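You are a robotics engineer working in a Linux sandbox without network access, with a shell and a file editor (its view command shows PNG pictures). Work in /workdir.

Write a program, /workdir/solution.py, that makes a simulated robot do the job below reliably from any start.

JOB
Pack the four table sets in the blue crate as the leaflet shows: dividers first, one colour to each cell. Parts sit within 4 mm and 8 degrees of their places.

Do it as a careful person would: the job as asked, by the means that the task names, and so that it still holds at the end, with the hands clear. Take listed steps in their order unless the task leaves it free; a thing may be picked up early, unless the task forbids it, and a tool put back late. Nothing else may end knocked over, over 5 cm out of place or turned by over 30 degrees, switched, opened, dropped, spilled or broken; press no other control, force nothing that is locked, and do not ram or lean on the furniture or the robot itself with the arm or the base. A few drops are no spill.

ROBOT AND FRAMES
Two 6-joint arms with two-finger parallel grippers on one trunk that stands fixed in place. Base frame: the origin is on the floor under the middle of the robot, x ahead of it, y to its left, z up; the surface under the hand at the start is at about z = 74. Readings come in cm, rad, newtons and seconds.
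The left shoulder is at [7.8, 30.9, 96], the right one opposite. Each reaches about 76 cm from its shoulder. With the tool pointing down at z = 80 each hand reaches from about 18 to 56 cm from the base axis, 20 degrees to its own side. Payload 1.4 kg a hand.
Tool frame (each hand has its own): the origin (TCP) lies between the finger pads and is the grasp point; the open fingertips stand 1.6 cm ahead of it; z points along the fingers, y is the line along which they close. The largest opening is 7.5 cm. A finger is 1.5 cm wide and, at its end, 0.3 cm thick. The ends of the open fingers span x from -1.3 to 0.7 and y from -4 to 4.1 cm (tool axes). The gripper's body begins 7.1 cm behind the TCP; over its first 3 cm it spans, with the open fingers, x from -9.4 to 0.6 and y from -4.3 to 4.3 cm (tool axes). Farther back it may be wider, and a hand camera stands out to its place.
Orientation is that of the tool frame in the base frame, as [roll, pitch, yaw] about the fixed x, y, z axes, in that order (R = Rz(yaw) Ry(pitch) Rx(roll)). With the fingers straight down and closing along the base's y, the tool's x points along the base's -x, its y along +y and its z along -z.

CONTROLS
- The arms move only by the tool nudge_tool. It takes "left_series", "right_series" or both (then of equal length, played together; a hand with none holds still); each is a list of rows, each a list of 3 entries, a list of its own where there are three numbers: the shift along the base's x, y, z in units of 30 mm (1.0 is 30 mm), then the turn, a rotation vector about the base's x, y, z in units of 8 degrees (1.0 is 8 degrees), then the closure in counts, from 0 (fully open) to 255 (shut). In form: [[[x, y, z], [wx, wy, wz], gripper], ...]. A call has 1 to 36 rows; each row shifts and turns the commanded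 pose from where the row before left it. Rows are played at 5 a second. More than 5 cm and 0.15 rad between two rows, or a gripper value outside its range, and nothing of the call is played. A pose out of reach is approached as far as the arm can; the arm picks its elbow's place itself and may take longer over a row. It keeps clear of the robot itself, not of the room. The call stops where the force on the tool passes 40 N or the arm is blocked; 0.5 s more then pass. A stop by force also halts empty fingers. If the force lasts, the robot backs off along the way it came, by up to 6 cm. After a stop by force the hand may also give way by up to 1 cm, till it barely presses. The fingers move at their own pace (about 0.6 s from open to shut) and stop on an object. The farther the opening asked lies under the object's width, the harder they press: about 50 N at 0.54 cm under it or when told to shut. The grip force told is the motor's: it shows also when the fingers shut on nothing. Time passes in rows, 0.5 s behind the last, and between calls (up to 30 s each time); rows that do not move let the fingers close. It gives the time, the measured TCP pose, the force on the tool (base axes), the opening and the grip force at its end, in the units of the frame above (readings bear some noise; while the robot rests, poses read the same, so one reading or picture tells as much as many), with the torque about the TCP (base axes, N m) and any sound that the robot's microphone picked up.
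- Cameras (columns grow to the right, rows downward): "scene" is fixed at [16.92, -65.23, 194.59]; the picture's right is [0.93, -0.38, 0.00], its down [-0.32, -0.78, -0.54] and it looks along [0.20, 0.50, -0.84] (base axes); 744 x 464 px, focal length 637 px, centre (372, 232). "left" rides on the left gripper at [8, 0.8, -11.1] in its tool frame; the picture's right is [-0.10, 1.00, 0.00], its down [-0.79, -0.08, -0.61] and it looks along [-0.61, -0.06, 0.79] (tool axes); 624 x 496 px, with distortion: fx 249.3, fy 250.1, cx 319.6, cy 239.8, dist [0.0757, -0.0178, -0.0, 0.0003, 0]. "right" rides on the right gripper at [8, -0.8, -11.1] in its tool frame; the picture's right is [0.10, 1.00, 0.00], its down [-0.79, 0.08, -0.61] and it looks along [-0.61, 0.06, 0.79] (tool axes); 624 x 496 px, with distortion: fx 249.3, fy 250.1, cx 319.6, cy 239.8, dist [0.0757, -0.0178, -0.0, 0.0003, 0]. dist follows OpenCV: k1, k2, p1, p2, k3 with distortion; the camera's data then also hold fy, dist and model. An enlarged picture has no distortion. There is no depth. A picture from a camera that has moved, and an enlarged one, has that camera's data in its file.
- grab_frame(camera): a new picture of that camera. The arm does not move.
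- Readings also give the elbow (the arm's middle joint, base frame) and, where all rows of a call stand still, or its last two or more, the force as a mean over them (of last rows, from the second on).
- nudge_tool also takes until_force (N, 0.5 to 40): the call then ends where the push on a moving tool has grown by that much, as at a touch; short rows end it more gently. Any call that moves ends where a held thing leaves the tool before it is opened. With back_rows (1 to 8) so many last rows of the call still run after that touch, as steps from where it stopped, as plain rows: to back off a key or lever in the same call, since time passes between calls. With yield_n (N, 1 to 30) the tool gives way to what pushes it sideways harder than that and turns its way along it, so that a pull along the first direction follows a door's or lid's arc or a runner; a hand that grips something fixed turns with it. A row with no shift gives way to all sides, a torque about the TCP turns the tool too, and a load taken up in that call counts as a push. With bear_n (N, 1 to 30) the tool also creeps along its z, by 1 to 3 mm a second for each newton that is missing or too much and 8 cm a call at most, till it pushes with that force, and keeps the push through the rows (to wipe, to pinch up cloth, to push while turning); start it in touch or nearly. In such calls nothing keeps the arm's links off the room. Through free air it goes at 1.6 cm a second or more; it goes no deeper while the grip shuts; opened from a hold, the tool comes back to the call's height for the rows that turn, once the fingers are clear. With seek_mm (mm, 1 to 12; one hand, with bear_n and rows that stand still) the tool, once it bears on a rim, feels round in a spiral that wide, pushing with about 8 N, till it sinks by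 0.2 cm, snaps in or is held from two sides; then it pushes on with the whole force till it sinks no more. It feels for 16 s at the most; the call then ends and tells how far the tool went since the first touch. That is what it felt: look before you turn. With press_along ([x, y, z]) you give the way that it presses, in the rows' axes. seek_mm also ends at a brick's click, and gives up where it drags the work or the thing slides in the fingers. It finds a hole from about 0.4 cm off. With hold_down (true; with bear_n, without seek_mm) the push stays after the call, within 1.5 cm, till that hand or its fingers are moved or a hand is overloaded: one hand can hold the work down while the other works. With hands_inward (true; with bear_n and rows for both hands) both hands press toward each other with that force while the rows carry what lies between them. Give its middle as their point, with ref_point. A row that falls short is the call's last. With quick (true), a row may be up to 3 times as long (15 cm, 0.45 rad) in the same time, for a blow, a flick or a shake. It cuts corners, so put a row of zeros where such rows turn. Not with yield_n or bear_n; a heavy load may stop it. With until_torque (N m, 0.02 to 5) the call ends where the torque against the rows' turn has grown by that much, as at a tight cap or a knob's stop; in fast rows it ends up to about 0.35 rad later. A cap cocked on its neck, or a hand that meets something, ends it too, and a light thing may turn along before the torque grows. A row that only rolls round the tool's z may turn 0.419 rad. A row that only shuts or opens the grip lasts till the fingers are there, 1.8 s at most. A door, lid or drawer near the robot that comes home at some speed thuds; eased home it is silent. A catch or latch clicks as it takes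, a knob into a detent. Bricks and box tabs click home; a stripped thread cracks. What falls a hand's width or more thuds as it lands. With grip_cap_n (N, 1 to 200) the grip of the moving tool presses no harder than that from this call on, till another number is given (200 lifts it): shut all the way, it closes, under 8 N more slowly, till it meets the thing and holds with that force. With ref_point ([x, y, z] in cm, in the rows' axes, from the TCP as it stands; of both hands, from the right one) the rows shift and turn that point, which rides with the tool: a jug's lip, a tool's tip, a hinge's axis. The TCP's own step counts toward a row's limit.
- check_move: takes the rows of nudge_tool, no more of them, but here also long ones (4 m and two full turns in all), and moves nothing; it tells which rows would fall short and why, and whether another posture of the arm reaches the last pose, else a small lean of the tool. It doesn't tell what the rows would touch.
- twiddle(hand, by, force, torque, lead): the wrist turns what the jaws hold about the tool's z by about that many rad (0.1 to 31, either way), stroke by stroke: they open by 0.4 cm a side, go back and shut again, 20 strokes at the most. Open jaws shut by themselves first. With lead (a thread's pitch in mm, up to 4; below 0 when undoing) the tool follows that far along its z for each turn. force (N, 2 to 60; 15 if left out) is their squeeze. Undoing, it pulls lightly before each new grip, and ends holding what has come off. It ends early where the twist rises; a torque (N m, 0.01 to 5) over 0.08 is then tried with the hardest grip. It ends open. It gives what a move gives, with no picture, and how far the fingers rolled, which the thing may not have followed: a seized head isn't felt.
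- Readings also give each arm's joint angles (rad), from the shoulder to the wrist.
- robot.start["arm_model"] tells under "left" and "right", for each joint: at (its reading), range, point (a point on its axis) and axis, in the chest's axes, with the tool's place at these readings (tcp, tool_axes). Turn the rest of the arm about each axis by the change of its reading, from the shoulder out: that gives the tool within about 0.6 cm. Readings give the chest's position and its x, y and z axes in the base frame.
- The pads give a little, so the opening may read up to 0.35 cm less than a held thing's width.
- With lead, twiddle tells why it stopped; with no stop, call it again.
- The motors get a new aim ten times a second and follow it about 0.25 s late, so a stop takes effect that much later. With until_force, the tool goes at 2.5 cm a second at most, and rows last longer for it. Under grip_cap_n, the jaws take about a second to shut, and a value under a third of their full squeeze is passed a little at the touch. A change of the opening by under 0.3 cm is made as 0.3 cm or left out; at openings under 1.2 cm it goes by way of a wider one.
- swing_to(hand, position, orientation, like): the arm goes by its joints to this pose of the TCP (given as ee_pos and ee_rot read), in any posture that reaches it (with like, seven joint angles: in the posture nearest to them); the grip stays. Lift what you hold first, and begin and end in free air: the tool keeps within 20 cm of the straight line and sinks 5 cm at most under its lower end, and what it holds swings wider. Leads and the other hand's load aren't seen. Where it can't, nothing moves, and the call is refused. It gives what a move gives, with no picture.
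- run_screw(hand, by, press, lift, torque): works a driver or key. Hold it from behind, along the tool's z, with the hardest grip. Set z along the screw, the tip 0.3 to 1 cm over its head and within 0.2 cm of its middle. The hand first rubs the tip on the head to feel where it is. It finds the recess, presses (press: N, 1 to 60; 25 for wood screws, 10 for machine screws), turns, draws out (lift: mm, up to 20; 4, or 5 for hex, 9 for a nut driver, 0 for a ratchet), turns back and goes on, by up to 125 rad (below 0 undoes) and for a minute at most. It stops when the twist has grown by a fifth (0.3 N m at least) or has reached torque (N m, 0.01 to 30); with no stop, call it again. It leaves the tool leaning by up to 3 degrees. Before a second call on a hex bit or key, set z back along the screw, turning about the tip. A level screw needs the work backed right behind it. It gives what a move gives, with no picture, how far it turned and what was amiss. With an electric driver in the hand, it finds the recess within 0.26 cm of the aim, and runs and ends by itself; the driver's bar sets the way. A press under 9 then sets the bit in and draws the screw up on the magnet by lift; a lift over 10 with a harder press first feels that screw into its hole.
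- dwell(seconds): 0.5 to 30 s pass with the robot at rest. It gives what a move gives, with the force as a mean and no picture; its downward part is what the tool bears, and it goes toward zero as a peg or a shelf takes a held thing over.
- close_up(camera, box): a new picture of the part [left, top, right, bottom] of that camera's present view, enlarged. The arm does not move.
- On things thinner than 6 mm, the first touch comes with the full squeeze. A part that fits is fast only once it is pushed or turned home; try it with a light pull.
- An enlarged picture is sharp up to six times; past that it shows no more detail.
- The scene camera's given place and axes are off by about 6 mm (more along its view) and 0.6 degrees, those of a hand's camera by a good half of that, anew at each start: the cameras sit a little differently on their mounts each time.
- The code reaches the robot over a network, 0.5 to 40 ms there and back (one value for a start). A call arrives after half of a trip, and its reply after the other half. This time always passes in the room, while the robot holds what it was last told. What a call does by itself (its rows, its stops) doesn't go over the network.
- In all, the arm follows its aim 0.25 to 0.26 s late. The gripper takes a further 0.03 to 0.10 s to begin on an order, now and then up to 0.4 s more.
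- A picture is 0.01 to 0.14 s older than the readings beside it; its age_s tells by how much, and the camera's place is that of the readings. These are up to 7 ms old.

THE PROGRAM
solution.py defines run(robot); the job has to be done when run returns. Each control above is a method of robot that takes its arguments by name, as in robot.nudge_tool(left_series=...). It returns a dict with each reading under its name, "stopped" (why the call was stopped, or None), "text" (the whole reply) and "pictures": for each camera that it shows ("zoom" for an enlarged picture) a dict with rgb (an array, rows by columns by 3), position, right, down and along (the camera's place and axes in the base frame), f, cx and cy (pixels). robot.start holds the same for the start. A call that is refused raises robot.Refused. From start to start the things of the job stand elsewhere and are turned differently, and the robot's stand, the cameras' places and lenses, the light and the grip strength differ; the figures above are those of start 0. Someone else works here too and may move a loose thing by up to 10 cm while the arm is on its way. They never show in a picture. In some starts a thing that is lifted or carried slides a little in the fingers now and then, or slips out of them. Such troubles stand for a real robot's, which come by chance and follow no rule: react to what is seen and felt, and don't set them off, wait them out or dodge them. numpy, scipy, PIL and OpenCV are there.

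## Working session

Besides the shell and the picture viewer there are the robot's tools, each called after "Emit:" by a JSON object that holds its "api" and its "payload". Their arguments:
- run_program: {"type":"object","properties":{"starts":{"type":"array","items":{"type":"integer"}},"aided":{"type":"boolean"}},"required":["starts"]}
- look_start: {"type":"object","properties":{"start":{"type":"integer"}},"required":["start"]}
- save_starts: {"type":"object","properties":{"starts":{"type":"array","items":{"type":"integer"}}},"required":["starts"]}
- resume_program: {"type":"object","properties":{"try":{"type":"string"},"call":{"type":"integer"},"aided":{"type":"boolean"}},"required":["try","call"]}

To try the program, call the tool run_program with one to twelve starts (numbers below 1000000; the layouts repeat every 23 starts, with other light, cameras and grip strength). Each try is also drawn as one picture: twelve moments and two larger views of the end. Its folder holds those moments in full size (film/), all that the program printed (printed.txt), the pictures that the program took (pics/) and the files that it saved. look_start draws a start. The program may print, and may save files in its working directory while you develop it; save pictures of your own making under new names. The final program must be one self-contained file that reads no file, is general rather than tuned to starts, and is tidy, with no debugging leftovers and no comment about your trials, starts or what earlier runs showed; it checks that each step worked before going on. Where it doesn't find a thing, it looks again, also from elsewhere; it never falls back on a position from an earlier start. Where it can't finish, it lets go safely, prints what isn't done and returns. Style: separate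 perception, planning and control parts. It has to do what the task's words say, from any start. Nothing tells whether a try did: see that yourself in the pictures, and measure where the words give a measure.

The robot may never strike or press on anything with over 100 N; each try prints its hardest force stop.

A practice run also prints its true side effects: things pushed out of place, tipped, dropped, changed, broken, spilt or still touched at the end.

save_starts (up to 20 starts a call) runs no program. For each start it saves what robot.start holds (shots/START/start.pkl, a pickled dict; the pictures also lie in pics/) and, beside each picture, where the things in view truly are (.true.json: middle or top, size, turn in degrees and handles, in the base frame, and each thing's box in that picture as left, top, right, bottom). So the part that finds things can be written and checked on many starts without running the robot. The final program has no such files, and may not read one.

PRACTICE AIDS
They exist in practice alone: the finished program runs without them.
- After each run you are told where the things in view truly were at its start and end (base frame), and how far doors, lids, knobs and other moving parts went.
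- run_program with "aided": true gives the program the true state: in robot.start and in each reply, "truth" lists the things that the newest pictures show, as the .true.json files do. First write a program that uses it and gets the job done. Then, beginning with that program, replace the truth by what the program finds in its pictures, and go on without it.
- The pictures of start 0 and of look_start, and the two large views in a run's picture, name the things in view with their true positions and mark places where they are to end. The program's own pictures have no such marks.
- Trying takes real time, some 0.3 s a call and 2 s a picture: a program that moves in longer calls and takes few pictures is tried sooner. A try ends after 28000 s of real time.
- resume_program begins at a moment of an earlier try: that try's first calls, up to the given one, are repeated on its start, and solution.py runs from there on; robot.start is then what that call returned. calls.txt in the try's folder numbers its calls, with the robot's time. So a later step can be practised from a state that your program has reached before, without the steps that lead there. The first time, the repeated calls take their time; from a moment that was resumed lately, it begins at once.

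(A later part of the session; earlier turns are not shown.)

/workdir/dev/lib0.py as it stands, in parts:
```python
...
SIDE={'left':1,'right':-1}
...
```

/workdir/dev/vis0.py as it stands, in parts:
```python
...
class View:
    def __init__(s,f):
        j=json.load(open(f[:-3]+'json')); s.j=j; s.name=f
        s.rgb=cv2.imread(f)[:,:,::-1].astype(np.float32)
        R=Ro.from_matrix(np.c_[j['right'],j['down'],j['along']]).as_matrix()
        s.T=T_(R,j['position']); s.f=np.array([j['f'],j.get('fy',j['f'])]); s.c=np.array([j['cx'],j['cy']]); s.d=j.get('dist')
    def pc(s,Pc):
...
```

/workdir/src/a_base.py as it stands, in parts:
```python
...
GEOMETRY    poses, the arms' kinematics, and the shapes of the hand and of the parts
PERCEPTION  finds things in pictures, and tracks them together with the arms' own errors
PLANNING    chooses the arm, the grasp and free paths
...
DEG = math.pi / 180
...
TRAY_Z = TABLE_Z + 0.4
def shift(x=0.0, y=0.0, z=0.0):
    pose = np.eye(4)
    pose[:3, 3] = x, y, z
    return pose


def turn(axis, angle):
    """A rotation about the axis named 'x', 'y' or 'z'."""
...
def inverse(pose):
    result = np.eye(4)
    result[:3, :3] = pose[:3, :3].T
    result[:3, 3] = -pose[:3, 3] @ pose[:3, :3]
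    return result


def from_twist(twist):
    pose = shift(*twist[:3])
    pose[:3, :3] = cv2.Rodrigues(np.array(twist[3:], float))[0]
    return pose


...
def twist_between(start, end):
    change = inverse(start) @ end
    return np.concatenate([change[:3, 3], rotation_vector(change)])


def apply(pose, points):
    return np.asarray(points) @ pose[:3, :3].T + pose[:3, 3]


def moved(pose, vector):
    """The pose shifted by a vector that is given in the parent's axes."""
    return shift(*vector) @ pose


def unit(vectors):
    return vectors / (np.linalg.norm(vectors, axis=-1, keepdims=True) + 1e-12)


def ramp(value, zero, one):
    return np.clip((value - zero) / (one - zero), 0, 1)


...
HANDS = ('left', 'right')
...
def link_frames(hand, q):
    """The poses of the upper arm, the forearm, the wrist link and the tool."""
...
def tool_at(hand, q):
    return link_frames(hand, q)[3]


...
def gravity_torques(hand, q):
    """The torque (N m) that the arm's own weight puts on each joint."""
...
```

```bash
cd /workdir; cat > src/b_shapes.py <<'E'


# ------------------------------------------------------------------------------------------------------
# Shapes. The origin of a thing is the middle of its foot, with z up.
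# ------------------------------------------------------------------------------------------------------

# What an edge looks like: the end of the thing's colour, a thin rim, or a step into shade.
BORDER, BEAD, SHADE = range(3)
BEAD_RADIUS = 0.15

# Points on visible edges, each with the outward normal of the plane through the edge and the eye.
Outline = namedtuple('Outline', 'points normals looks')


def joined(outlines):
    return Outline(*(np.concatenate(column) for column in zip(*outlines)))


def box(x, y, z):
    return np.array(list(itertools.product(x, y, z)), float)


def circle(count):
    angles = np.arange(count) * 2 * math.pi / count
    return np.stack([np.cos(angles), np.sin(angles), np.zeros(count)], axis=1)


def behind(points, triangles, slack):
    """Which points lie more than slack behind a triangle, as seen from the origin."""
    first, second, third = triangles.transpose(1, 0, 2)
    duals = np.stack([np.cross(second, third), np.cross(third, first), np.cross(first, second)])
    volumes = (duals[0] * first).sum(axis=1)
    weights = (duals / np.where(abs(volumes) < 1e-9, np.inf, volumes)[:, None]) @ points.T
    distances = np.linalg.norm(points, axis=1)
    return ((weights > 0).all(axis=0) & (weights.sum(axis=0) * (distances - slack) > distances)).any(axis=0)


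class Solid:
    """A convex body."""

    def __init__(self, points):
        hull = ConvexHull(points)
        self.corners = points[hull.vertices]
        self.low, self.high = points.min(axis=0), points.max(axis=0)
        self.planes = np.unique(hull.equations.round(5), axis=0)
        self.triangles = points[hull.simplices]
        normals = hull.equations[:, :3]
        self.creases = [(points[np.delete(hull.simplices[face], k)], normals[[face, other]])
                        for (face, k), other in np.ndenumerate(hull.neighbors)
                        if face < other and normals[face] @ normals[other] < 0.9999]

    def crease_points(self, spacing):
        """Points along the edges, with the edge's direction and the normals of its two faces."""
        for (start, end), faces in self.creases:
            count = math.ceil(np.linalg.norm(end - start) / spacing)
            for i in range(count):
                yield start + (end - start) * (i + 0.5) / count, unit(end - start), faces

    def distance(self, points, limit):
        """The distance to the nearest point, up to a limit; negative if a point is inside."""
        near = points[((points > self.low - limit) & (points < self.high + limit)).all(axis=1)]
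        return (near @ self.planes[:, :3].T + self.planes[:, 3]).max(axis=1).min(initial=limit)


class Shape:
    """A union of convex bodies."""

    def __init__(self, pieces):
        self.solids = [Solid(piece) for piece in pieces]
        self.corners = np.concatenate([solid.corners for solid in self.solids])
        self.triangles = np.concatenate([solid.triangles for solid in self.solids])
        creases = [entry for solid in self.solids for entry in solid.crease_points(0.45)]
        self.edge_points, self.edge_directions, self.edge_faces = (np.array(column) for column in zip(*creases))
        points = np.concatenate([self.corners, self.edge_points])
        self.cloud = points[np.unique((points / 0.3).round(), axis=0, return_index=True)[1]]
        self.middle = (self.corners.min(axis=0) + self.corners.max(axis=0)) / 2
        self.radius = np.linalg.norm(self.corners - self.middle, axis=1).max()

    def outline(self, eye):
        rays = self.edge_points - eye
        facing = np.einsum('nfi,ni->nf', self.edge_faces, rays)
        rim = facing[:, 0] * facing[:, 1] < 0
        rim &= abs((unit(rays) * self.edge_directions).sum(axis=1)) < 0.97
        normals = unit(np.cross(self.edge_directions[rim], rays[rim]))
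        normals *= np.sign((normals * self.edge_faces[rim].sum(axis=1)).sum(axis=1))[:, None]
        free = ~behind(rays[rim] + 0.05 * normals, self.triangles - eye, -1e3)
        return Outline(self.edge_points[rim][free], normals[free], np.full(free.sum(), BORDER))

    def surface_points(self, count):
        """Points spread evenly over the surface."""
        random = np.random.default_rng(0)
        sides = self.triangles[:, 1:] - self.triangles[:, :1]
        areas = np.cumsum(np.linalg.norm(np.cross(sides[:, 0], sides[:, 1]), axis=1))
        chosen = self.triangles[np.searchsorted(areas, (np.arange(count) + 0.5) / count * areas[-1])]
        return np.einsum('nk,nki->ni', random.dirichlet([2, 2, 2], count), chosen)


class Vessel(Shape):
    """A dish, bowl or cup: a turned wall, given as (radius, height) pairs, under a beaded rim."""

    def __init__(self, wall, rim):
        self.wall = np.array(wall, float)
        self.rim_radius, self.rim_z = rim
        profile = wall[:-1] + [(self.rim_radius + BEAD_RADIUS, self.rim_z + BEAD_RADIUS / 2)]
        super().__init__([np.concatenate([radius * circle(28) + z * Z for radius, z in profile])])

    def rim_points(self, count):
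        return self.rim_radius * circle(count) + self.rim_z * Z

    def outline(self, eye):
        return joined([self.rim_outline(eye, False), self.wall_outline(eye)])

    def rim_outline(self, eye, painted):
        """The bead; unless it is painted, its outer side stands for it where no wall shows beyond."""
        radial, points = circle(72), self.rim_points(72)
        normals = unit(np.cross(points - eye, np.cross(Z, radial))) * np.sign(eye[2] - self.rim_z)
        widening, rise = unit(self.wall[-1] - self.wall[-2])
        border = (unit(eye - points) * (rise * radial - widening * Z)).sum(axis=1) < (-2 if painted else 0.03)
        return Outline(points + BEAD_RADIUS * normals * border[:, None], normals, np.where(border, BORDER, BEAD))

    def wall_outline(self, eye):
        """The two flanks of the upper wall."""
        widening, rise = unit(self.wall[-1] - self.wall[-2])
        radii, heights = np.linspace(self.wall[-2], self.wall[-1], 10)[1:-1].T
        cosine = (radii[0] + widening / rise * (eye[2] - heights[0])) / math.hypot(eye[0], eye[1])
        points, normals = [], []
        for sign in (-1, 1) if abs(cosine) < 0.8 else ():
            radial = turn('z', math.atan2(eye[1], eye[0]) + sign * math.acos(cosine))[:3, 0]
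            points += [radius * radial + z * Z for radius, z in zip(radii, heights)]
            normals += [rise * radial - widening * Z] * len(radii)
        return Outline(np.reshape(points, (-1, 3)), np.reshape(normals, (-1, 3)), np.full(len(points), BORDER))


class Crate(Shape):
    """The crate, with a slot in the middle of each wall and a pocket in each corner."""
    HALF, HEIGHT, FLOOR, CELL, POCKET, POCKET_TOP = 13.1, 4.6, 0.4, 6.475, 11.05, 3.4

    def __init__(self):
        wall = box((self.HALF - 0.3, self.HALF), (-self.HALF, self.HALF), (0, self.HEIGHT))
        slot = box((12.0, 12.8), (-0.5, 0.5), (0, self.HEIGHT))
        pocket = apply(shift(self.POCKET, self.POCKET) @ turn('z', 45 * DEG),
                       box((-0.6, 0.6), (-0.95, 0.95), (0, self.POCKET_TOP)))
        floor = box((-self.HALF, self.HALF), (-self.HALF, self.HALF), (0, self.FLOOR))
        super().__init__([floor] + [apply(turn('z', quarter * 90 * DEG), piece)
                                    for quarter in range(4) for piece in (wall, slot, pocket)])

    def outline(self, eye):
        """The outer side of the walls' rounded tops."""
        rounding, sides = 0.12, []
        for outward in circle(4):
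            along = np.cross(Z, outward)
            points = ((self.HALF - rounding) * outward + (self.HEIGHT - rounding) * Z
                      + np.linspace(-12.5, 12.5, 44)[:, None] * along)
            normals = unit(np.cross(points - eye, along))
            if eye @ outward > self.HALF + 0.06 * eye[2]:
                sides.append(Outline(points + rounding * (0.87 * outward + 0.5 * Z), normals, np.full(44, SHADE)))
            else:
                sides.append(Outline(points + rounding * normals, normals, np.full(44, BORDER)))
        return joined(sides)


def divider_shape(bridge):
    """A strip along x; bridge is the range of heights that its notch leaves standing."""
    sides = (-0.15, 0.15)
    return Shape([box((-12.7, -0.21), sides, (0, 4.2)), box((0.21, 12.7), sides, (0, 4.2)),
                  box((-0.21, 0.21), sides, bridge)])


def spoon_shape():
    """A spoon that stands on its handle, with its hollow toward -x."""
    ring = np.roll(circle(20), 1, axis=1)
    head = np.concatenate([ring * (0, width, length) + (depth, 0, 10.2)
                           for depth, width, length in ((-0.2, 1.9, 2.4), (0.0, 1.9, 2.4), (0.9, 1.1, 1.3))])
    neck = np.concatenate([box((-0.2, 0.2), (-0.55, 0.55), (7.0,)), box((-0.2, 0.2), (-0.78, 0.78), (8.0,))])
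    return Shape([box((-0.2, 0.2), (-0.55, 0.55), (0, 7.0)), neck, head])


CRATE = Crate()
DIVIDERS = {'yellow': divider_shape((0, 2.1)), 'red': divider_shape((2.1, 4.2))}
SHAPES = {'crate': CRATE, 'spoon': spoon_shape(),
          'dish': Vessel([(3.0, 0), (4.5, 1.2), (5.12, 2.2)], (5.05, 2.25)),
          'bowl': Vessel([(2.1, 0), (3.4, 1.2), (4.05, 2.4), (4.42, 4.5)], (4.35, 4.55)),
          'cup': Vessel([(1.55, 0), (2.3, 0.9), (2.6, 1.8), (2.8, 5.4)], (2.75, 5.45))}

# A finger's sections from its tip back: z, the x of its slanted side, and its thickness.
FINGER_SECTIONS = ((1.6, -0.55, 0.25), (0.0, -2.07, 0.5), (-1.2, -3.2, 0.8), (-2.65, -4.6, 1.4),
                   (-4.35, -6.8, 2.1), (-5.1, -9.4, 2.4), (-6.1, -9.4, 2.45))
FINGER_FRONT, FULL_GAP = 0.6, 7.5


def finger_shape(sign, sections, margin=0.0):
    """The finger on one side of the tool's y, with the jaws shut."""
    slices = [box((back - margin, FINGER_FRONT + margin), (-sign * margin, sign * (thickness + margin)),
                  (z + margin,)) for z, back, thickness in sections]
    return Shape([np.concatenate(pair) for pair in zip(slices, slices[1:])])


FINGERS = {sign: finger_shape(sign, FINGER_SECTIONS) for sign in (-1, 1)}
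FINGER_COVERS = {sign: finger_shape(sign, FINGER_SECTIONS, 0.15) for sign in (-1, 1)}
PALM = Shape([box((-9.6, 0.8), (-4.5, 4.5), (-8.8, -6.1)), box((-7.4, -1.4), (-3, 3), (-19.5, -8.8))])
HAND_CAMERA = {hand: Shape([box((7.2, 10.6), (0.9 * side - 1.4, 0.9 * side + 1.4), (-13.9, -10.5)),
                            box((-1.4, 7.2), (-0.5 * side, 1.3 * side), (-14.5, -11.7))])
               for hand, side in SIDE.items()}
ARM_LINKS = (Shape([box((-4.5, 4.5), (-5, 5), (-4, UPPER_ARM + 4.5))]),
             Shape([np.concatenate([box((-4, 5), (-4.5, 4.5), (-4, 9.5)), box((28,), (-3.5, 3.5), (2.5, 9.5))])]),
             Shape([np.concatenate([box((-3,), (-3.5, 3.5), (-3, 5)), box((4, 11), (-3.5, 3.5), (-3.5, 10))])]))


def arm_bodies(hand, q, gap, fingers=FINGERS):
    """The arm as (pose, shape) pairs: the two fingers, the palm, the camera, then the links."""
    *links, tool = link_frames(hand, q)
    return ([(tool @ shift(y=sign * gap / 2), shape) for sign, shape in fingers.items()]
            + [(tool, PALM), (tool, HAND_CAMERA[hand])] + list(zip(links, ARM_LINKS)))
E
cat > src/c_perception.py <<'E'


# ======================================================================================================
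# PERCEPTION
# ======================================================================================================

RANDOM = np.random.default_rng(1)
PROFILE_STEP = 0.5


def colour_share(rgb, colour):
    """How surely pixels have a colour, from 0 to 1."""
    red, green, blue = np.moveaxis(rgb + 10, -1, 0)
    if colour == 'green':
        return np.minimum(ramp(red / green, 0.93, 0.84), ramp(blue / green, 1.15, 1.04))
    if colour == 'blue':
        return np.minimum.reduce([ramp(red / blue, 0.72, 0.6), ramp(red / green, 0.9, 0.82),
                                  ramp(green / blue, 0.9, 0.8)])
    if colour == 'yellow':
        return np.minimum.reduce([ramp(blue / green, 0.7, 0.55), ramp(green / red, 0.58, 0.68),
                                  ramp(green / red, 1.1, 1.0)])
    if colour == 'red':
        return np.minimum(ramp(green / red, 0.6, 0.48), ramp(blue / red, 0.7, 0.55))
    grey = np.minimum.reduce([ramp(red / green, 1.24, 1.14), ramp(red / green, 0.8, 0.88),
                              ramp(blue / green, 0.7, 0.8)])
    if colour == 'white':
        return np.minimum.reduce([grey, ramp(blue / green, 1.45, 1.3), ramp(green, 35, 55)])
    return ramp(green, 130, 100)


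def brightness(rgb):
    return rgb.mean(axis=-1) + 25


def ochre(rgb):
    return (rgb[..., 1] - rgb[..., 2]) / brightness(rgb)


class View:
    """A picture without distortion, with the name of the camera that took it."""

    def __init__(self, camera, picture):
        self.camera = camera
        self.rgb = np.asarray(picture['rgb'], np.float32)
        self.focal = picture['f']
        self.centre = np.array([picture['cx'], picture['cy']], float)
        self.size = np.array(self.rgb.shape[1::-1])

    def project(self, points):
        return points[..., :2] / np.maximum(points[..., 2:], 0.5) * self.focal + self.centre

    def rays(self, pixels):
        return np.column_stack([(pixels - self.centre) / self.focal, np.ones(len(pixels))])

    def contains(self, points, margin=4):
        pixels = self.project(points)
        return (points[..., 2] > 2) & ((pixels > margin) & (pixels < self.size - 1 - margin)).all(axis=-1)

    @staticmethod
    def sample(image, pixels):
        pixels = np.clip(pixels, -1e4, 1e4).astype(np.float32)
        return cv2.remap(image, pixels, None, cv2.INTER_LINEAR, borderMode=cv2.BORDER_REPLICATE)

    def mask_of(self, triangles):
        """The pixels that triangles cover."""
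        mask = np.zeros(self.rgb.shape[:2], np.uint8)
        for triangle in self.project(triangles[(triangles[..., 2] > 0.5).all(axis=1)]):
            cv2.fillConvexPoly(mask, triangle.round().astype(np.int32), 1)
        return cv2.dilate(mask, np.ones((3, 3), np.uint8)) > 0

    def likeness(self, thing, distance):
        """For each pixel, how well it could show the thing's telling colour."""
        smooth = cv2.GaussianBlur(self.rgb, (0, 0), 0.7)
        if thing.colour != 'white':
            return colour_share(smooth, thing.colour)

        def disc(width):
            return cv2.getStructuringElement(cv2.MORPH_ELLIPSE, (int(width * self.focal / distance) + 2 | 1,) * 2)

        if thing.painted:
            ridges = ramp(cv2.morphologyEx(ochre(smooth), cv2.MORPH_TOPHAT, disc(0.9)), 0.04, 0.1)
            return cv2.dilate(ridges * ramp(smooth[..., 0] - smooth[..., 1], 0, 8), disc(0.3))
        light = np.log(brightness(smooth))
        return colour_share(smooth, 'white') * ramp(cv2.morphologyEx(light, cv2.MORPH_TOPHAT, disc(6)), 0.05, 0.25)


# ------------------------------------------------------------------------------------------------------
# Fitting an outline to the edges in a picture
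# ------------------------------------------------------------------------------------------------------

def edge_profiles(view, colour, pixels, across, looks, scale, offsets):
    """Looks along each point's normal. Gives, per offset, how well an edge there fits, and its exact offset."""
    places = pixels[:, None] + offsets[:, None] * across[:, None]
    along = (across[:, ::-1] * (-1.2, 1.2))[:, None]
    rgb = sum(view.sample(view.rgb, places + k * along) for k in (-1, 0, 1)) / 3
    slope = gaussian_filter1d(rgb, 1.4, axis=1, order=1) / PROFILE_STEP / brightness(rgb)[..., None]
    contrast = np.linalg.norm(slope, axis=2)
    share = colour_share(gaussian_filter1d(rgb, 1.0, axis=1), colour)

    def beside(values, distance):
        steps = np.rint(np.reshape(distance, (-1, 1)) / PROFILE_STEP).astype(int)
        return np.take_along_axis(values, np.clip(np.arange(len(offsets)) + steps, 0, len(offsets) - 1), axis=1)

    inside, outside, radius = beside(share, -2), beside(share, 2.5), BEAD_RADIUS * scale
    strength = contrast.copy()
    match = inside * (1 - (0.45 if colour in ('green', 'white', 'dark') else 1.0) * outside)
    shade, bead = looks == SHADE, looks == BEAD
    strength[shade] = np.maximum(-slope.sum(axis=2) / 1.7, 0)[shade]
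    match[shade] = np.maximum(inside, outside)[shade]
    if bead.any() and colour == 'white':
        tint = gaussian_filter1d(ochre(rgb), 1.0, axis=1)
        core = sum(beside(tint, k * radius) for k in np.linspace(-1, 1, 7)) / 7
        flanks = beside(tint, -radius - 2), beside(tint, radius + 2)
        strength[bead] = np.maximum(core - sum(flanks) / 2, 0)[bead]
        match[bead] = ramp(core - np.maximum(*flanks), 0.01, 0.06)[bead]
    elif bead.any():
        strength[bead] = np.sqrt(beside(contrast, -radius) * beside(contrast, radius))[bead]
        match[bead] = 0.8 * beside(share, -radius - 2)[bead]

    before, after = beside(strength, -PROFILE_STEP), beside(strength, PROFILE_STEP)
    peaks = (strength > before) & (strength > after)
    exact = offsets + PROFILE_STEP * peaks * (after - before) / np.maximum(4 * strength - 2 * (before + after), 1e-9)
    return peaks * match * strength / (strength + 0.04), exact


def vote(evidence, offsets, jacobian, spread, tolerance):
    """The twist, among random ones, that puts the most outline points near fitting edges."""
    root, best = np.linalg.cholesky(spread), np.zeros((1, 6))
    for width in (1.2, 0.5, 0.25):
        reach = max(1.0, tolerance * width) / PROFILE_STEP
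        near = gaussian_filter1d(maximum_filter1d(evidence, int(2 * reach) | 1, axis=1), reach / 2, axis=1)
        trials = np.concatenate([best, np.resize(best, (500, 6)) + width * RANDOM.standard_normal((500, 6))])
        places = np.rint((trials @ root.T @ jacobian.T - offsets[0]) / PROFILE_STEP).astype(int)
        scores = near[np.arange(len(near)), np.clip(places, 0, len(offsets) - 1)].mean(axis=1)
        best = trials[np.argsort(0.004 * (trials ** 2).sum(axis=1) - scores)[:10]]
    return root @ best[0]


# A fitted pose in the camera's axes. The edges alone ask for the twist that solves information @ twist = pull.
Sighting = namedtuple('Sighting', 'pose information pull quality count')


def visible_outline(view, thing, pose, blockers):
    outline = thing.outline(inverse(pose)[:3, 3])
    points = apply(pose, outline.points)
    shown = view.contains(points)
    shown[shown] = ~behind(points[shown], blockers, 0.25)
    return Outline(*(column[shown] for column in outline))


def fit_outline(view, thing, expected, spread, blockers, start=None):
    """Fits a thing's pose near the expected one, whose twist has the covariance spread. None if too little shows."""
    prior = np.zeros((7, 7))
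    prior[:6, :6], prior[6, 6] = np.linalg.inv(spread), 1.0
    pose, doubt = (expected, spread) if start is None else (start, spread / 9)
    for step in range(5):
        points, normals, looks = visible_outline(view, thing, pose, blockers)
        if len(points) < 14:
            return None
        seen, across = apply(pose, points), normals @ pose[:2, :3].T
        scale = view.focal / (seen[:, 2] * np.linalg.norm(across, axis=1))
        jacobian = scale[:, None] * np.column_stack([normals, np.cross(points, normals)])
        noise = np.hypot(0.5, 0.025 * scale) * np.where((looks == BEAD) & (not thing.painted), 2, 1)
        deviation = np.minimum(np.sqrt(((jacobian @ doubt) * jacobian).sum(axis=1) + 2 * noise ** 2), 16)
        reach = math.ceil(3 * deviation.max() + BEAD_RADIUS * scale.max() + 4)
        offsets = np.arange(-reach, reach + 0.1, PROFILE_STEP)
        evidence, exact = edge_profiles(view, thing.colour, view.project(seen), unit(across), looks, scale, offsets)
        if step < 2 and np.median(deviation / noise) > 2.5:
            pose = pose @ from_twist(vote(evidence, offsets, jacobian, doubt, np.median(deviation) / 2))
            rough = jacobian / np.median(deviation)
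            doubt = np.linalg.inv(np.linalg.inv(doubt) + 25 * rough.T @ rough / len(points))
            continue

        weighed = evidence * np.exp(-0.5 * (offsets / (1.5 * deviation[:, None])) ** 2)
        chosen = np.arange(len(points)), weighed.argmax(axis=1)
        found, fitting = exact[chosen], ramp(evidence[chosen], 0.12, 0.35)
        # The seventh unknown lets the whole outline seem a little too wide or too narrow.
        design = np.column_stack([jacobian, np.hypot(0.25, 0.02 * scale)])
        so_far, change = np.append(twist_between(expected, pose), 0), np.zeros(7)
        for width in (deviation, (deviation + noise) / 2, noise, noise):
            weights = fitting / noise ** 2 / (1 + ((found - design @ change) / (2 * width)) ** 2) ** 2
            normal, pull = design.T * weights @ design, design.T @ (weights * found)
            change = np.linalg.solve(normal + prior, pull - prior @ so_far)
        quality = np.mean(fitting * (abs(found - design @ change) < 2.5 * noise))
        information = normal[:6, :6] - np.outer(normal[:6, 6], normal[:6, 6]) / (normal[6, 6] + 1)
        pull = pull[:6] - normal[:6, 6] * pull[6] / (normal[6, 6] + 1) - information @ change[:6]
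        pose, doubt = pose @ from_twist(change[:6]), np.linalg.inv(prior[:6, :6] + information / 30)
        if step and abs(design[:, :6] @ change[:6]).max() < 0.3:
            break
    return Sighting(pose, information, pull, quality, len(points))


# ------------------------------------------------------------------------------------------------------
# Searching a picture for a thing by its colour
# ------------------------------------------------------------------------------------------------------

def poses_from_twists(twists):
    poses = np.tile(np.eye(4), (len(twists), 1, 1))
    poses[:, :3, :3], poses[:, :3, 3] = Rotation.from_rotvec(twists[:, 3:]).as_matrix(), twists[:, :3]
    return poses


class ColourSearch:
    """Rates poses in the camera's axes: the thing's colour should fill its outline and end there."""

    def __init__(self, view, thing, distance, hidden):
        self.view, self.shape = view, thing.shape
        self.probes = self.shape.rim_points(28) if thing.painted else self.shape.surface_points(48)
        self.corners = self.shape.corners[ConvexHull(self.shape.corners).vertices]
        likeness = view.likeness(thing, distance)
        self.pixels = np.argwhere((likeness > 0.6) & ~hidden)[:, ::-1]
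        self.map = cv2.GaussianBlur(np.where(hidden, 0.4, likeness).astype(np.float32), (0, 0), 1.0)
        self.map[[0, -1]] = self.map[:, [0, -1]] = 0.4

    def scores(self, poses):
        axes, origins = poses[:, :3, :3], poses[:, None, :3, 3]
        rays = unit(axes @ self.shape.middle + origins[:, 0])
        sideways = unit(np.cross(rays[:, None], circle(14)))
        extremes = self.corners[(sideways @ axes @ self.corners.T).argmax(axis=2)]
        outside = extremes @ axes.transpose(0, 2, 1) + origins + 0.7 * sideways
        inside = self.probes @ axes.transpose(0, 2, 1) + origins
        filled, spilt = (self.view.sample(self.map, self.view.project(points)).mean(axis=1)
                         for points in (inside, outside))
        return filled - 0.6 * spilt

    def climb(self, poses, spread, rounds=6):
        """Improves each pose by ever smaller random twists. Gives the poses and their scores, the best first."""
        root, rows = np.linalg.cholesky(spread), np.arange(len(poses))
        for step in range(rounds):
            twists = 0.7 ** step * RANDOM.standard_normal((60, 6)) @ root.T
            twists[0] = 0
            trials = poses[:, None] @ poses_from_twists(twists)
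            scores = self.scores(trials.reshape(-1, 4, 4)).reshape(len(poses), -1)
            poses = trials[rows, scores.argmax(axis=1)]
        order = np.argsort(-scores.max(axis=1))
        return poses[order], scores.max(axis=1)[order]

    def near(self, expected, spread):
        """The best pose within the spread about an expected one."""
        poses = expected @ poses_from_twists(RANDOM.multivariate_normal(np.zeros(6), spread, 1000))
        return self.climb(poses[np.argsort(-self.scores(poses))[:10]], spread / 4)[0][0]

    def resting(self, camera, rest, yaws):
        """Likely poses of the thing on a level surface; rest is its pose there but for x, y and yaw."""
        if len(self.pixels) < 20:
            return []
        count = 4000
        rays = self.view.rays(RANDOM.choice(self.pixels, count)) @ camera[:3, :3].T
        poses = poses_from_twists(np.outer(RANDOM.uniform(*yaws, count), (0, 0, 0, 0, 0, 1))) @ rest
        probes = np.einsum('nij,nj->ni', poses[:, :3, :3], RANDOM.choice(self.probes, count)) + poses[:, :3, 3]
        depths = (probes[:, 2] - camera[2, 3]) / np.minimum(rays[:, 2], -0.05)
        poses[:, :2, 3] += (camera[:3, 3] + depths[:, None] * rays - probes)[:, :2]
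        poses = inverse(camera) @ poses[on_table(poses[:, :3, 3]) & (unit(rays)[:, 2] < -0.4)]
        if not len(poses):
            return []
        poses = apart(poses[np.argsort(-self.scores(poses))], 1.5, 12)
        spread = resting_spread(rest, 0.15 * self.shape.radius, min(0.12, (yaws[1] - yaws[0]) / 8))
        poses, scores = self.climb(poses, spread, 8)
        return apart(poses[scores > 0.5], 3.0, 5)


def on_table(points):
    return (points[..., 0] > 15) & (points[..., 0] < 75) & (abs(points[..., 1]) < 90)


def apart(poses, distance, count):
    """The first poses that keep a distance from each other."""
    chosen = []
    while len(poses) and len(chosen) < count:
        chosen.append(poses[0])
        poses = poses[np.linalg.norm(poses[:, :3, 3] - poses[0, :3, 3], axis=1) > distance]
    return np.array(chosen)


def spread_of(shifts, turns, about=np.eye(4)):
    """The covariance of a twist, from the deviations along and about the axes of the frame `about`."""
    root = adjoint(about) * np.concatenate([np.broadcast_to(shifts, 3), np.broadcast_to(turns, 3)])
    return root @ root.T + 1e-10 * np.eye(6)


def resting_spread(pose, slide, spin, rise=0.02, tip=0.002):
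    """The spread of a thing that rests on a level surface."""
    return spread_of((slide, slide, rise), (tip, tip, spin), inverse(moved(pose, -pose[:3, 3])))


def adjoint(pose):
    """Turns a twist of a frame into the twist of its parent that moves the frame alike."""
    matrix = np.zeros((6, 6))
    matrix[:3, :3] = matrix[3:, 3:] = pose[:3, :3]
    matrix[:3, 3:] = np.cross(pose[:3, 3], pose[:3, :3].T).T
    return matrix
E
```

```text
(no output)
```

```bash
cd /workdir; cat > src/d_world.py <<'E'


# ------------------------------------------------------------------------------------------------------
# Tracking: one Kalman filter over the things, the cameras' mounts and the arms' errors
# ------------------------------------------------------------------------------------------------------

class Frame:
    """Something whose pose in its parent's axes is estimated. Without a parent it stands in the room."""

    def __init__(self, local=np.eye(4), parent=None):
        self.local, self.parent = local, parent

    @property
    def pose(self):
        return self.local if self.parent is None else self.parent.pose @ self.local

    def own_sensitivity(self):
        return np.eye(6)

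    def correct(self, change):
        self.local = self.local @ from_twist(change)


class Thing(Frame):
    def __init__(self, kind, colour, shape=None):
        super().__init__()
        self.kind, self.colour = kind, colour
        self.shape = shape or SHAPES.get(kind) or DIVIDERS[colour]
        self.round = isinstance(self.shape, Vessel)
        self.painted = self.round and colour == 'white'
        self.credit = 0

    def __str__(self):
        return f'{self.colour} {self.kind}'

    def outline(self, eye):
        return self.shape.rim_outline(eye, True) if self.painted else self.shape.outline(eye)


class OpenJaws(Shape):
    """The open fingers, by which a hand's camera sees how it sits on its mount."""

    def __init__(self):
        super().__init__([solid.corners + sign * FULL_GAP / 2 * Y
                          for sign, finger in FINGERS.items() for solid in finger.solids])

    def outline(self, eye):
        outline = super().outline(eye)
        return Outline(*(column[outline.points[:, 2] > -4.2] for column in outline))


class Hand:
    """The true tool. Each joint is off its reading by an offset, by sag, by play and by a slow drift."""
    DEVIATIONS = np.array([[0.03] * 6, [0, 0.002, 0.003, 0.01, 0.01, 0], [0.003] * 6, [0.002] * 6])
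    parent = None

    def __init__(self, name):
        self.name = name
        self.errors = np.zeros((4, 6))
        self.reading, self.play, self.gap, self.grip_force = None, np.zeros(6), FULL_GAP, 0.0
        self.joints = self.pose = None

    def causes(self, q, play):
        return np.array([np.ones(6), gravity_torques(self.name, q) - (0, 9, 5, 0, 0, 0), play, np.ones(6)])

    def excess(self, q, play=np.zeros(6)):
        """How far the true joints lie beyond their readings."""
        return (self.errors * self.causes(q, play)).sum(axis=0)

    def correct(self, change=np.zeros(24)):
        self.errors += change.reshape(4, 6)
        self.joints = self.reading + self.excess(self.reading, self.play)
        self.pose = tool_at(self.name, self.joints)

    def own_sensitivity(self):
        return np.tile(tool_jacobian(self.name, self.joints), 4) * self.causes(self.reading, self.play).ravel()


class Tracker:
    MODEL_ERROR = spread_of(0.025, 0.002)

    def __init__(self):
        self.blocks, self.covariance = {}, np.zeros((0, 0))

    def restart(self, frame, spread):
        """Forgets what was known of a frame's errors."""
        if frame not in self.blocks:
            self.blocks[frame] = slice(len(self.covariance), len(self.covariance) + len(spread))
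            self.covariance = np.pad(self.covariance, (0, len(spread)))
        self.covariance[self.blocks[frame]] = self.covariance[:, self.blocks[frame]] = 0
        self.loosen(frame, spread)

    def loosen(self, frame, spread):
        self.covariance[self.blocks[frame], self.blocks[frame]] += spread

    def spread(self, frame):
        return self.covariance[self.blocks[frame], self.blocks[frame]].copy()

    def drift(self, hand, travel):
        """Lets a hand's drift wander as its joints travel."""
        kept = math.exp(-travel / 0.6)
        rows = np.arange(self.blocks[hand].stop - 6, self.blocks[hand].stop)
        self.covariance[rows] *= kept
        self.covariance[:, rows] *= kept
        self.covariance[rows, rows] += (1 - kept ** 2) * Hand.DEVIATIONS[3] ** 2

    def sensitivity(self, frame):
        if frame.parent is None:
            matrix = np.zeros((6, len(self.covariance)))
        else:
            matrix = adjoint(inverse(frame.local)) @ self.sensitivity(frame.parent)
        matrix[:, self.blocks[frame]] += frame.own_sensitivity()
        return matrix

    def relation(self, origin, frame):
        """A frame's pose in another's axes, its spread, and its sensitivity to the filter's state."""
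        pose = inverse(origin.pose) @ frame.pose
        matrix = self.sensitivity(frame) - adjoint(inverse(pose)) @ self.sensitivity(origin)
        return pose, matrix @ self.covariance @ matrix.T + self.MODEL_ERROR, matrix

    def absorb(self, camera, thing, sighting):
        """Corrects all frames by a sighting; after a large correction, once more from there."""
        for _ in range(2):
            pose, spread, matrix = self.relation(camera, thing)
            damping = np.linalg.inv(np.eye(6) + sighting.information @ spread)
            lever = self.covariance @ matrix.T
            change = lever @ damping @ (sighting.information @ twist_between(pose, sighting.pose) + sighting.pull)
            for frame, block in self.blocks.items():
                frame.correct(change[block])
            if np.linalg.norm(matrix[:3] @ change) < 1.0:
                break
        self.covariance -= lever @ damping @ sighting.information @ lever.T
        self.covariance = (self.covariance + self.covariance.T) / 2


class World:
    """What is known of the robot and of the things on the table."""
    GOOD = 0.55

    def __init__(self, start):
        self.tracker, self.things, self.crate = Tracker(), [], None
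        self.hands = {name: Hand(name) for name in HANDS}
        for hand in self.hands.values():
            self.tracker.restart(hand, np.diag(Hand.DEVIATIONS.ravel() ** 2))
        self.read(start)
        self.cameras = {}
        for name, picture in start['pictures'].items():
            pose, hand = shift(*picture['position']), self.hands.get(name)
            axes = np.column_stack([picture[axis] for axis in ('right', 'down', 'along')])
            pose[:3, :3] = Rotation.from_matrix(axes).as_matrix()
            self.cameras[name] = Frame(inverse(tool_at(name, hand.reading)) @ pose if hand else pose, hand)
            self.tracker.restart(self.cameras[name], spread_of((0.35, 0.35, 0.6), 0.007) if hand
                                 else spread_of((0.7, 0.7, 1.3), 0.012))

    def read(self, reply):
        """Takes in the readings of a reply."""
        for name, hand in self.hands.items():
            pose = shift(*reply[f'{name}_ee_pos'])
            pose[:3, :3] = Rotation.from_euler('xyz', reply[f'{name}_ee_rot']).as_matrix()
            reading = np.delete(np.array(reply[f'{name}_joint angles'], float), 2)
            weights = np.repeat([1 / 0.01, 1 / 0.001], 3)
            rows = np.vstack([tool_jacobian(name, reading) * weights[:, None], np.eye(6) / 0.001])
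            misfit = np.append(twist_between(tool_at(name, reading), pose) * weights, np.zeros(6))
            reading += np.linalg.lstsq(rows, misfit, rcond=None)[0]
            if hand.reading is not None:
                self.tracker.drift(hand, np.linalg.norm(reading - hand.reading))
            hand.reading = reading
            hand.gap, hand.grip_force = reply[f'{name}_finger_gap'], reply[f'{name}_finger_force']
            hand.correct()

    def put(self, thing, pose, spread, parent=None):
        """Believes a thing to be at a pose in the room from now on, and to move with a parent."""
        thing.parent, thing.local = parent, pose if parent is None else inverse(parent.pose) @ pose
        self.tracker.restart(thing, spread)
        if thing not in self.things:
            self.things.append(thing)

    def of_kind(self, kind, colour=None):
        return [thing for thing in self.things if thing.kind == kind and colour in (None, thing.colour)]

    def robot_triangles(self, camera):
        """The arms in a camera's axes."""
        bodies = [body for name, hand in self.hands.items()
                  for body in arm_bodies(name, hand.joints, hand.gap, FINGER_COVERS)
                  if body[1] is not HAND_CAMERA.get(camera)]
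        return self.triangles(camera, bodies)

    def triangles(self, camera, bodies):
        to_camera = inverse(self.cameras[camera].pose)
        return np.concatenate([np.zeros((0, 3, 3))]
                              + [apply(to_camera @ pose, shape.triangles) for pose, shape in bodies])

    def blockers(self, camera, thing, pose):
        """The triangles that may hide a thing at a pose, both in a camera's axes."""
        to_camera, middle = inverse(self.cameras[camera].pose), apply(pose, thing.shape.middle)
        bodies = []
        for other in self.things:
            centre = apply(to_camera @ other.pose, other.shape.middle)
            share = np.clip(centre @ middle / (middle @ middle), 0, 1)
            if other is not thing and np.linalg.norm(centre - share * middle) < other.shape.radius + thing.shape.radius:
                bodies.append((other.pose, other.shape))
        return np.concatenate([self.robot_triangles(camera), self.triangles(camera, bodies)])

    def see_jaws(self, view):
        """Corrects a hand camera's mount by the open fingers in its picture."""
        jaws, camera = Thing('jaws', 'dark', OpenJaws()), self.cameras[view.camera]
        jaws.parent = camera.parent
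        self.tracker.restart(jaws, spread_of(0.05, 0.008))
        expected, spread, _ = self.tracker.relation(camera, jaws)
        sighting = fit_outline(view, jaws, expected, spread, np.zeros((0, 3, 3)))
        if sighting and sighting.quality > self.GOOD:
            self.tracker.absorb(camera, jaws, sighting)

    def sight(self, view, thing, extra=0.0):
        """Fits a thing where it is expected, allowing for an extra spread. None if too little of it shows."""
        expected, spread, _ = self.tracker.relation(self.cameras[view.camera], thing)
        if not view.contains(apply(expected, thing.shape.corners)).any():
            return None
        spread, blockers = spread + extra, self.blockers(view.camera, thing, expected)
        sighting = fit_outline(view, thing, expected, spread, blockers)
        if sighting and sighting.quality < 0.8 and np.trace(spread[:3, :3]) > 0.5:
            search = ColourSearch(view, thing, expected[2, 3], view.mask_of(self.robot_triangles(view.camera)))
            second = fit_outline(view, thing, expected, spread, blockers, search.near(expected, spread))
            if second and second.quality * second.count > sighting.quality * sighting.count:
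                return second
        return sighting

    def observe(self, view, thing, slack=None):
        """Updates by a thing in a picture; if it isn't where expected, it may have moved by the spread slack.

        True if it was found, False if not, None if the picture doesn't show its place."""
        sighting = self.sight(view, thing)
        if sighting is None:
            return None
        if slack is not None and sighting.quality < 0.85:
            second = self.sight(view, thing, slack)
            if second and second.quality > max(self.GOOD, sighting.quality + 0.15):
                self.tracker.loosen(thing, slack)
                sighting = second
        if sighting.quality < self.GOOD:
            return False
        self.tracker.absorb(self.cameras[view.camera], thing, sighting)
        return True

    def candidates(self, view, thing, rests, yaws):
        """Sightings of a thing that rests anywhere in a picture, apart from the other known things."""
        camera = self.cameras[view.camera].pose
        known = [(other.pose, other.shape) for other in self.things if other not in (thing, self.crate)]
        hidden = view.mask_of(np.concatenate([self.robot_triangles(view.camera), self.triangles(view.camera, known)]))
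        search = ColourSearch(view, thing, 1.15 * (camera[2, 3] - TRAY_Z - 4), hidden)
        sightings = []
        for rest in rests:
            spread = resting_spread(rest, 0.4, 0.25 if thing.kind == 'spoon' else 0.03, 0.3, 0.02)
            for pose in search.resting(camera, rest, yaws):
                sightings.append(fit_outline(view, thing, pose, spread, self.blockers(view.camera, thing, pose)))
        return [sighting for sighting in sightings if sighting and sighting.quality > 0.68 and sighting.count > 30]
E
cat >> src/a_base.py <<'E'


def tool_jacobian(hand, q):
    """The tool's twist for a turn of each joint."""
    tool = tool_at(hand, q)
    return np.column_stack([twist_between(tool, tool_at(hand, q + 1e-5 * step)) / 1e-5 for step in np.eye(6)])
E
cat > dev/h.py <<'E'
import sys,glob,json,pickle,time,os
os.environ['OMP_NUM_THREADS']='1';os.environ['OPENBLAS_NUM_THREADS']='1'
for _f in sorted(glob.glob('/workdir/src/[a-y]_*.py')): exec(compile(open(_f).read(),_f,'exec'))
np.set_printoptions(precision=2,suppress=True,linewidth=170)
def undist(p):
    p=dict(p)
    if p.get('dist') is not None:
        K=np.array([[p['f'],0,p['cx']],[0,p['fy'],p['cy']],[0,0,1]]);K2=K.copy();K2[1,1]=p['f']
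        p['rgb']=cv2.undistort(np.ascontiguousarray(p['rgb']),K,np.array(p['dist']),None,K2)
    return p
def loadpic(f):
    j=json.load(open(f[:-3]+'json')); j['rgb']=cv2.imread(f)[:,:,::-1]; return undist(j)
def draw(view,items,k=2,gain=1.3):
    im=cv2.resize(np.clip(view.rgb[:,:,::-1]*gain,0,255).astype(np.uint8),None,fx=k,fy=k,interpolation=cv2.INTER_CUBIC)
    for pts,col,txt in items:
        u=(view.project(pts)+.5)*k-.5
        for p in u: cv2.circle(im,(int(p[0]*16),int(p[1]*16)),14,col,-1,cv2.LINE_AA,4)
        if txt and len(u): cv2.putText(im,txt,tuple(u.mean(0).astype(int)),0,.45,(0,255,255),1)
    return im
def overlay(w,view,k=2,txt={},gain=1.3):
    it=[]
    for t in w.things:
        pose=inverse(w.cameras[view.camera].pose)@t.pose
        o=visible_outline(view,t,pose,w.blockers(view.camera,t,pose)); it.append((apply(pose,o.points),(255,0,255),txt.get(t,'')))
    return draw(view,it,k,gain)
def sheet(ims,nc,out='/workdir/dev/a.png'):
    H=max(i.shape[0] for i in ims);W=max(i.shape[1] for i in ims)
    ims=[np.pad(i,((0,H-i.shape[0]),(0,W-i.shape[1]),(0,0))) for i in ims]
    while len(ims)%nc: ims.append(ims[0]*0)
    cv2.imwrite(out,np.vstack([np.hstack(ims[i:i+nc]) for i in range(0,len(ims),nc)]))
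def truth_pose(t):
    kind=t['name'].split()[-1]; col=t['name'].split()[0]
    T=shift(t['centre'][0],t['centre'][1],t['foot_top_z'][0])@turn('z',(t['yaw']+(0 if kind=='divider' else 90))*DEG)
    if kind=='spoon': T=T@shift(-.35)
    return kind,col,T
E
cat > dev/t1.py <<'E'
exec(open('/workdir/dev/h.py').read())
ims=[];R=[]
J=Thing('jaws','dark',OpenJaws())
for s in range(40):
    st=pickle.load(open(f'/workdir/shots/{s}/start.pkl','rb')); w=World(st)
    for h in HANDS:
        v=View(h,undist(st['pictures'][h])); J.parent=w.hands[h]; w.tracker.restart(J,spread_of(.05,.008))
        e,sp,_=w.tracker.relation(w.cameras[h],J); t=time.time()
        g=fit_outline(v,J,e,sp,np.zeros((0,3,3)))
        R.append(np.r_[SIDE[h],g.quality,twist_between(e,g.pose)*[1,1,1,57,57,57],time.time()-t])
        if s in(0,3): ims.append(draw(v,[(apply(g.pose,J.outline(inverse(g.pose)[:3,3]).points),(0,255,255),'%.2f'%g.quality)],2.4,1.8)[450:860,250:1300])
R=np.array(R);print(np.sort(R[:,1]))
for sd in(1,-1):
    m=(R[:,0]==sd)&(R[:,1]>.5);print(R[m].mean(0),R[m].std(0))
sheet(ims,2)
E
python3 dev/t1.py
```

```text
[0.6  0.66 0.67 0.68 0.7  0.7  0.71 0.72 0.72 0.72 0.72 0.72 0.72 0.73 0.74 0.74 0.74 0.74 0.74 0.74 0.74 0.74 0.75 0.75 0.75 0.75 0.75 0.75 0.76 0.76 0.76 0.76 0.76
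 0.77 0.77 0.77 0.77 0.78 0.78 0.78 0.78 0.78 0.78 0.78 0.78 0.78 0.78 0.78 0.78 0.78 0.78 0.79 0.79 0.79 0.79 0.79 0.79 0.79 0.8  0.8  0.8  0.8  0.8  0.8  0.8  0.8
 0.8  0.81 0.81 0.81 0.81 0.82 0.82 0.82 0.83 0.83 0.83 0.85 0.86 0.87]
[ 1.    0.78  0.11 -0.   -0.33  0.08 -0.19  0.08  0.01] [0.   0.05 0.27 0.23 0.31 0.33 0.34 0.55 0.  ]
[-1.    0.75  0.07 -0.04 -0.32 -0.01 -0.18 -0.2   0.01] [0.   0.04 0.36 0.26 0.4  0.33 0.3  0.49 0.  ]
```

View /workdir/dev/a.png

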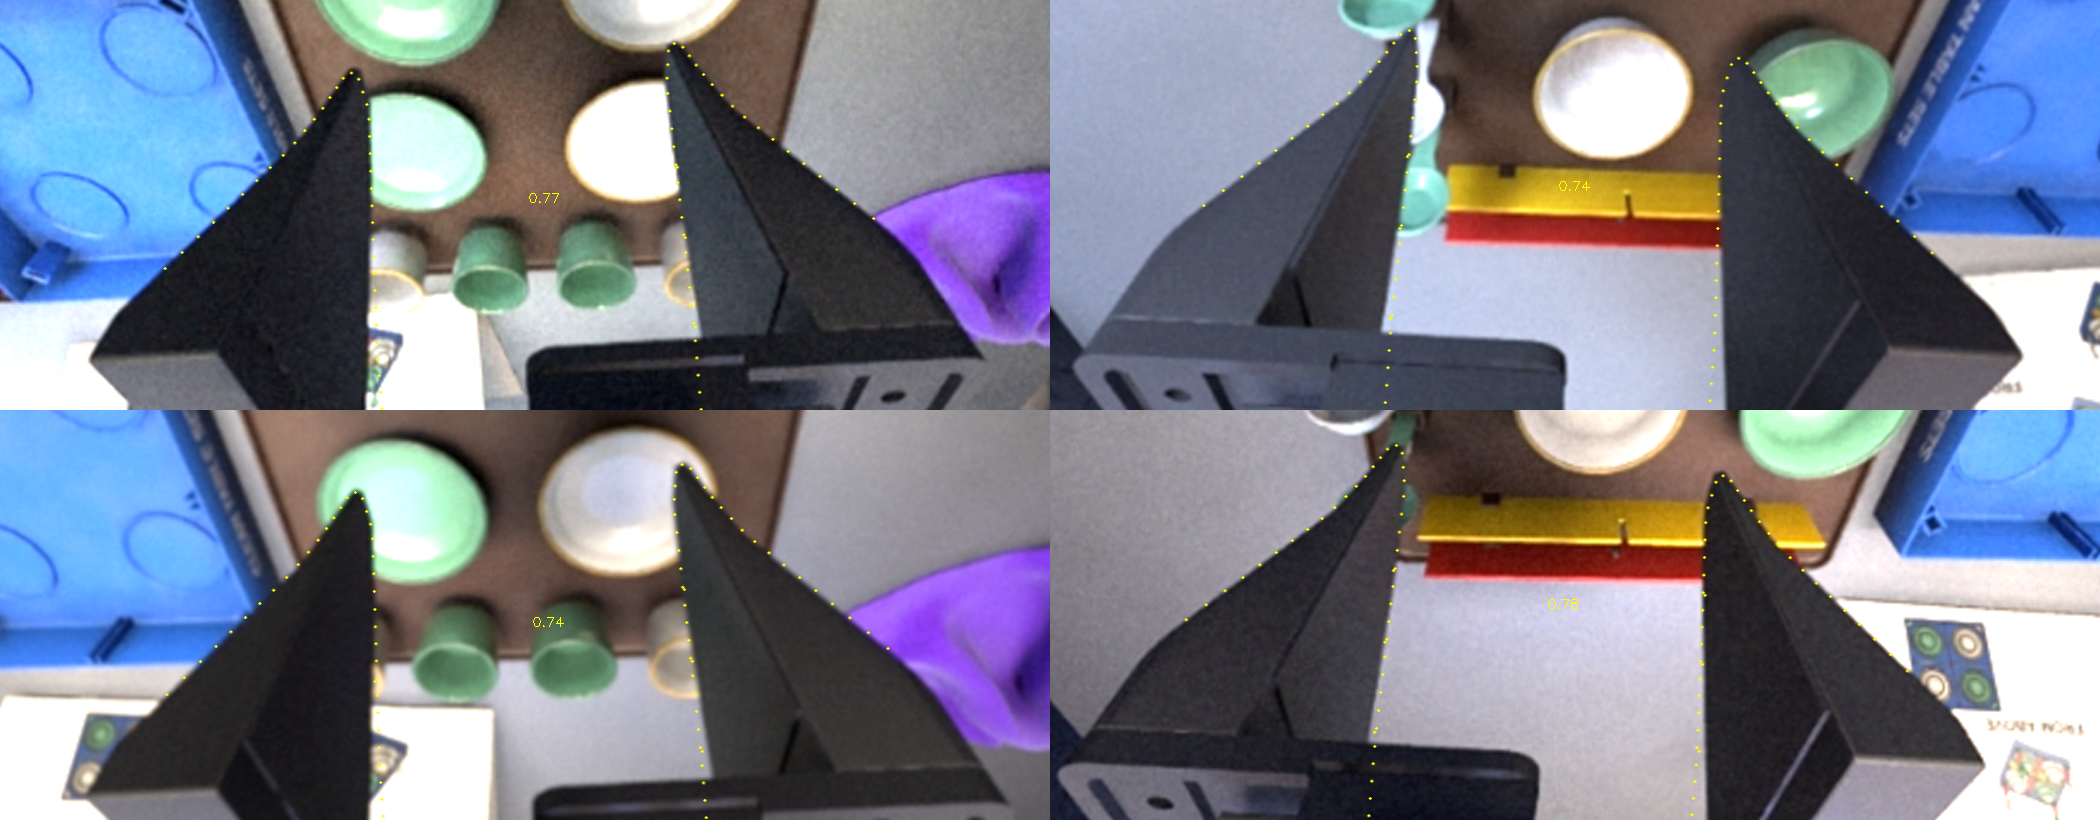

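```bash
cd /workdir; cat > dev/t2.py <<'E'
exec(open('/workdir/dev/h.py').read())
from scipy.optimize import least_squares
from scipy.sparse import lil_matrix
ZS=np.array([1.6,0,-1.2,-2.65,-4.35])
x0=np.r_[[-.55,-2.07,-3.2,-4.6,-6.8],[.25,.5,.8,1.4,2.1],np.zeros(5),.6,1.6]; sg=np.r_[[.1]*5,[.1]*5,.02,.04,.1,.1,.2,.1,.1]
def model(x):
    zs=ZS.copy();zs[0]=x[16]
    P=[];Tn=[]
    for s in(-1,1):
        inner=np.c_[x[:5],s*(3.75+x[10:15]),zs]; outer=np.c_[np.full(5,x[15]),s*(3.75+x[5:10]),zs]
        line=[inner[3],inner[2],inner[1],inner[0],np.array([x[15],inner[0,1],zs[0]]),*outer]
        for i,(a,b) in enumerate(zip(line,line[1:])):
            n=1 if i==4 else 4
            for t in (np.arange(n)+.5)/n: P.append(a+(b-a)*t);Tn.append(s*unit(b-a))
    return np.array(P),np.array(Tn)
D=[];J=Thing('jaws','dark',OpenJaws())
for s in range(40):
    st=pickle.load(open(f'/workdir/shots/{s}/start.pkl','rb')); w=World(st)
    for h in HANDS:
        v=View(h,undist(st['pictures'][h])); J.parent=w.hands[h]; w.tracker.restart(J,spread_of(.05,.008))
        e,sp,_=w.tracker.relation(w.cameras[h],J); g=fit_outline(v,J,e,sp,np.zeros((0,3,3)))
        D.append([v,inverse(e),twist_between(inverse(e),inverse(g.pose))])
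x=x0.copy(); ms=np.r_[.3,.3,.45,.006,.006,.006]
for it in range(6):
    P,Tn=model(x); A=np.diag(1/sg**2); b=-(x-x0)/sg**2; rr=[]
    for d in D:
        v,M,tw=d; T=inverse(M@from_twist(tw)); u=v.project(apply(T,P)); t=unit(v.project(apply(T,P+.01*Tn))-u); n=np.c_[t[:,1],-t[:,0]]
        off=np.arange(-8,8.1,.5); ev,ex=edge_profiles(v,'dark',u,n,np.zeros(len(u),int),np.ones(len(u)),off)
        k=(ev*np.exp(-.5*(off/2.5)**2)).argmax(1); r=ex[np.arange(len(k)),k]; wt=(ev[np.arange(len(k)),k]>.3)/(1+(r/(2 if it<3 else 1))**2)**2/.7**2
        f=lambda x,tw:((v.project(apply(inverse(M@from_twist(tw)),model(x)[0]))-u)*n).sum(1)
        if d is D[0] or True:
            Jx=np.column_stack([f(x+1e-4*e,tw)/1e-4 for e in np.eye(17)]); Jt=np.column_stack([f(x,tw+1e-5*e)/1e-5 for e in np.eye(6)])
        C=np.linalg.inv(Jt.T*wt@Jt+np.diag(1/ms**2)); B=Jx.T*wt@Jt; c=Jt.T@(wt*r)-tw/ms**2
        A+=Jx.T*wt@Jx-B@C@B.T; b+=Jx.T@(wt*r)-B@C@c; d[3:]=[C,B,c]; rr.append(r)
    dx=np.linalg.solve(A,b); x+=dx
    for d in D: C,B,c=d[3:]; d[2]=d[2]+C@(c-B.T@dx); del d[3:]
    print(np.median(abs(np.array(rr))))
print(x[:15].reshape(3,5),x[15:]); tw=np.array([d[2] for d in D])*[1,1,1,57,57,57]; print(tw[::2].mean(0),tw[1::2].mean(0),tw.std(0),abs(tw).max(0)); print(np.median(rr,0))
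E
python3 dev/t2.py
```

```text
0.5467686107551699
0.2460034191822365
0.19062061715545353
0.17886729743638508
0.1718821318963551
0.17052442446485036
[[-0.58 -1.91 -2.97 -4.3  -6.8 ]
 [ 0.26  0.54  0.77  1.38  2.09]
 [ 0.03  0.03  0.1   0.19  0.  ]] [0.49 1.51]
[ 0.01  0.07  0.07 -0.    0.07  0.03] [ 0.    0.04  0.07 -0.01  0.02  0.  ] [0.23 0.2  0.44 0.17 0.1  0.19] [0.59 0.53 1.29 0.41 0.23 0.51]
[-0.04 -0.01 -0.02  0.01 -0.04  0.01 -0.    0.    0.02  0.03  0.03 -0.02  0.01  0.1   0.08 -0.2   0.05  0.05  0.08  0.04  0.03 -0.01 -0.04 -0.05 -0.02  0.06  0.02 -0.05
 -0.05 -0.08 -0.05 -0.01 -0.02  0.03  0.08  0.03  0.    0.04 -0.   -0.04 -0.04  0.02  0.02 -0.01 -0.03 -0.03  0.03  0.02 -0.28 -0.09 -0.08 -0.02 -0.    0.04  0.09 -0.03
 -0.13 -0.09  0.01  0.06 -0.   -0.01 -0.01  0.01  0.04  0.01]
```

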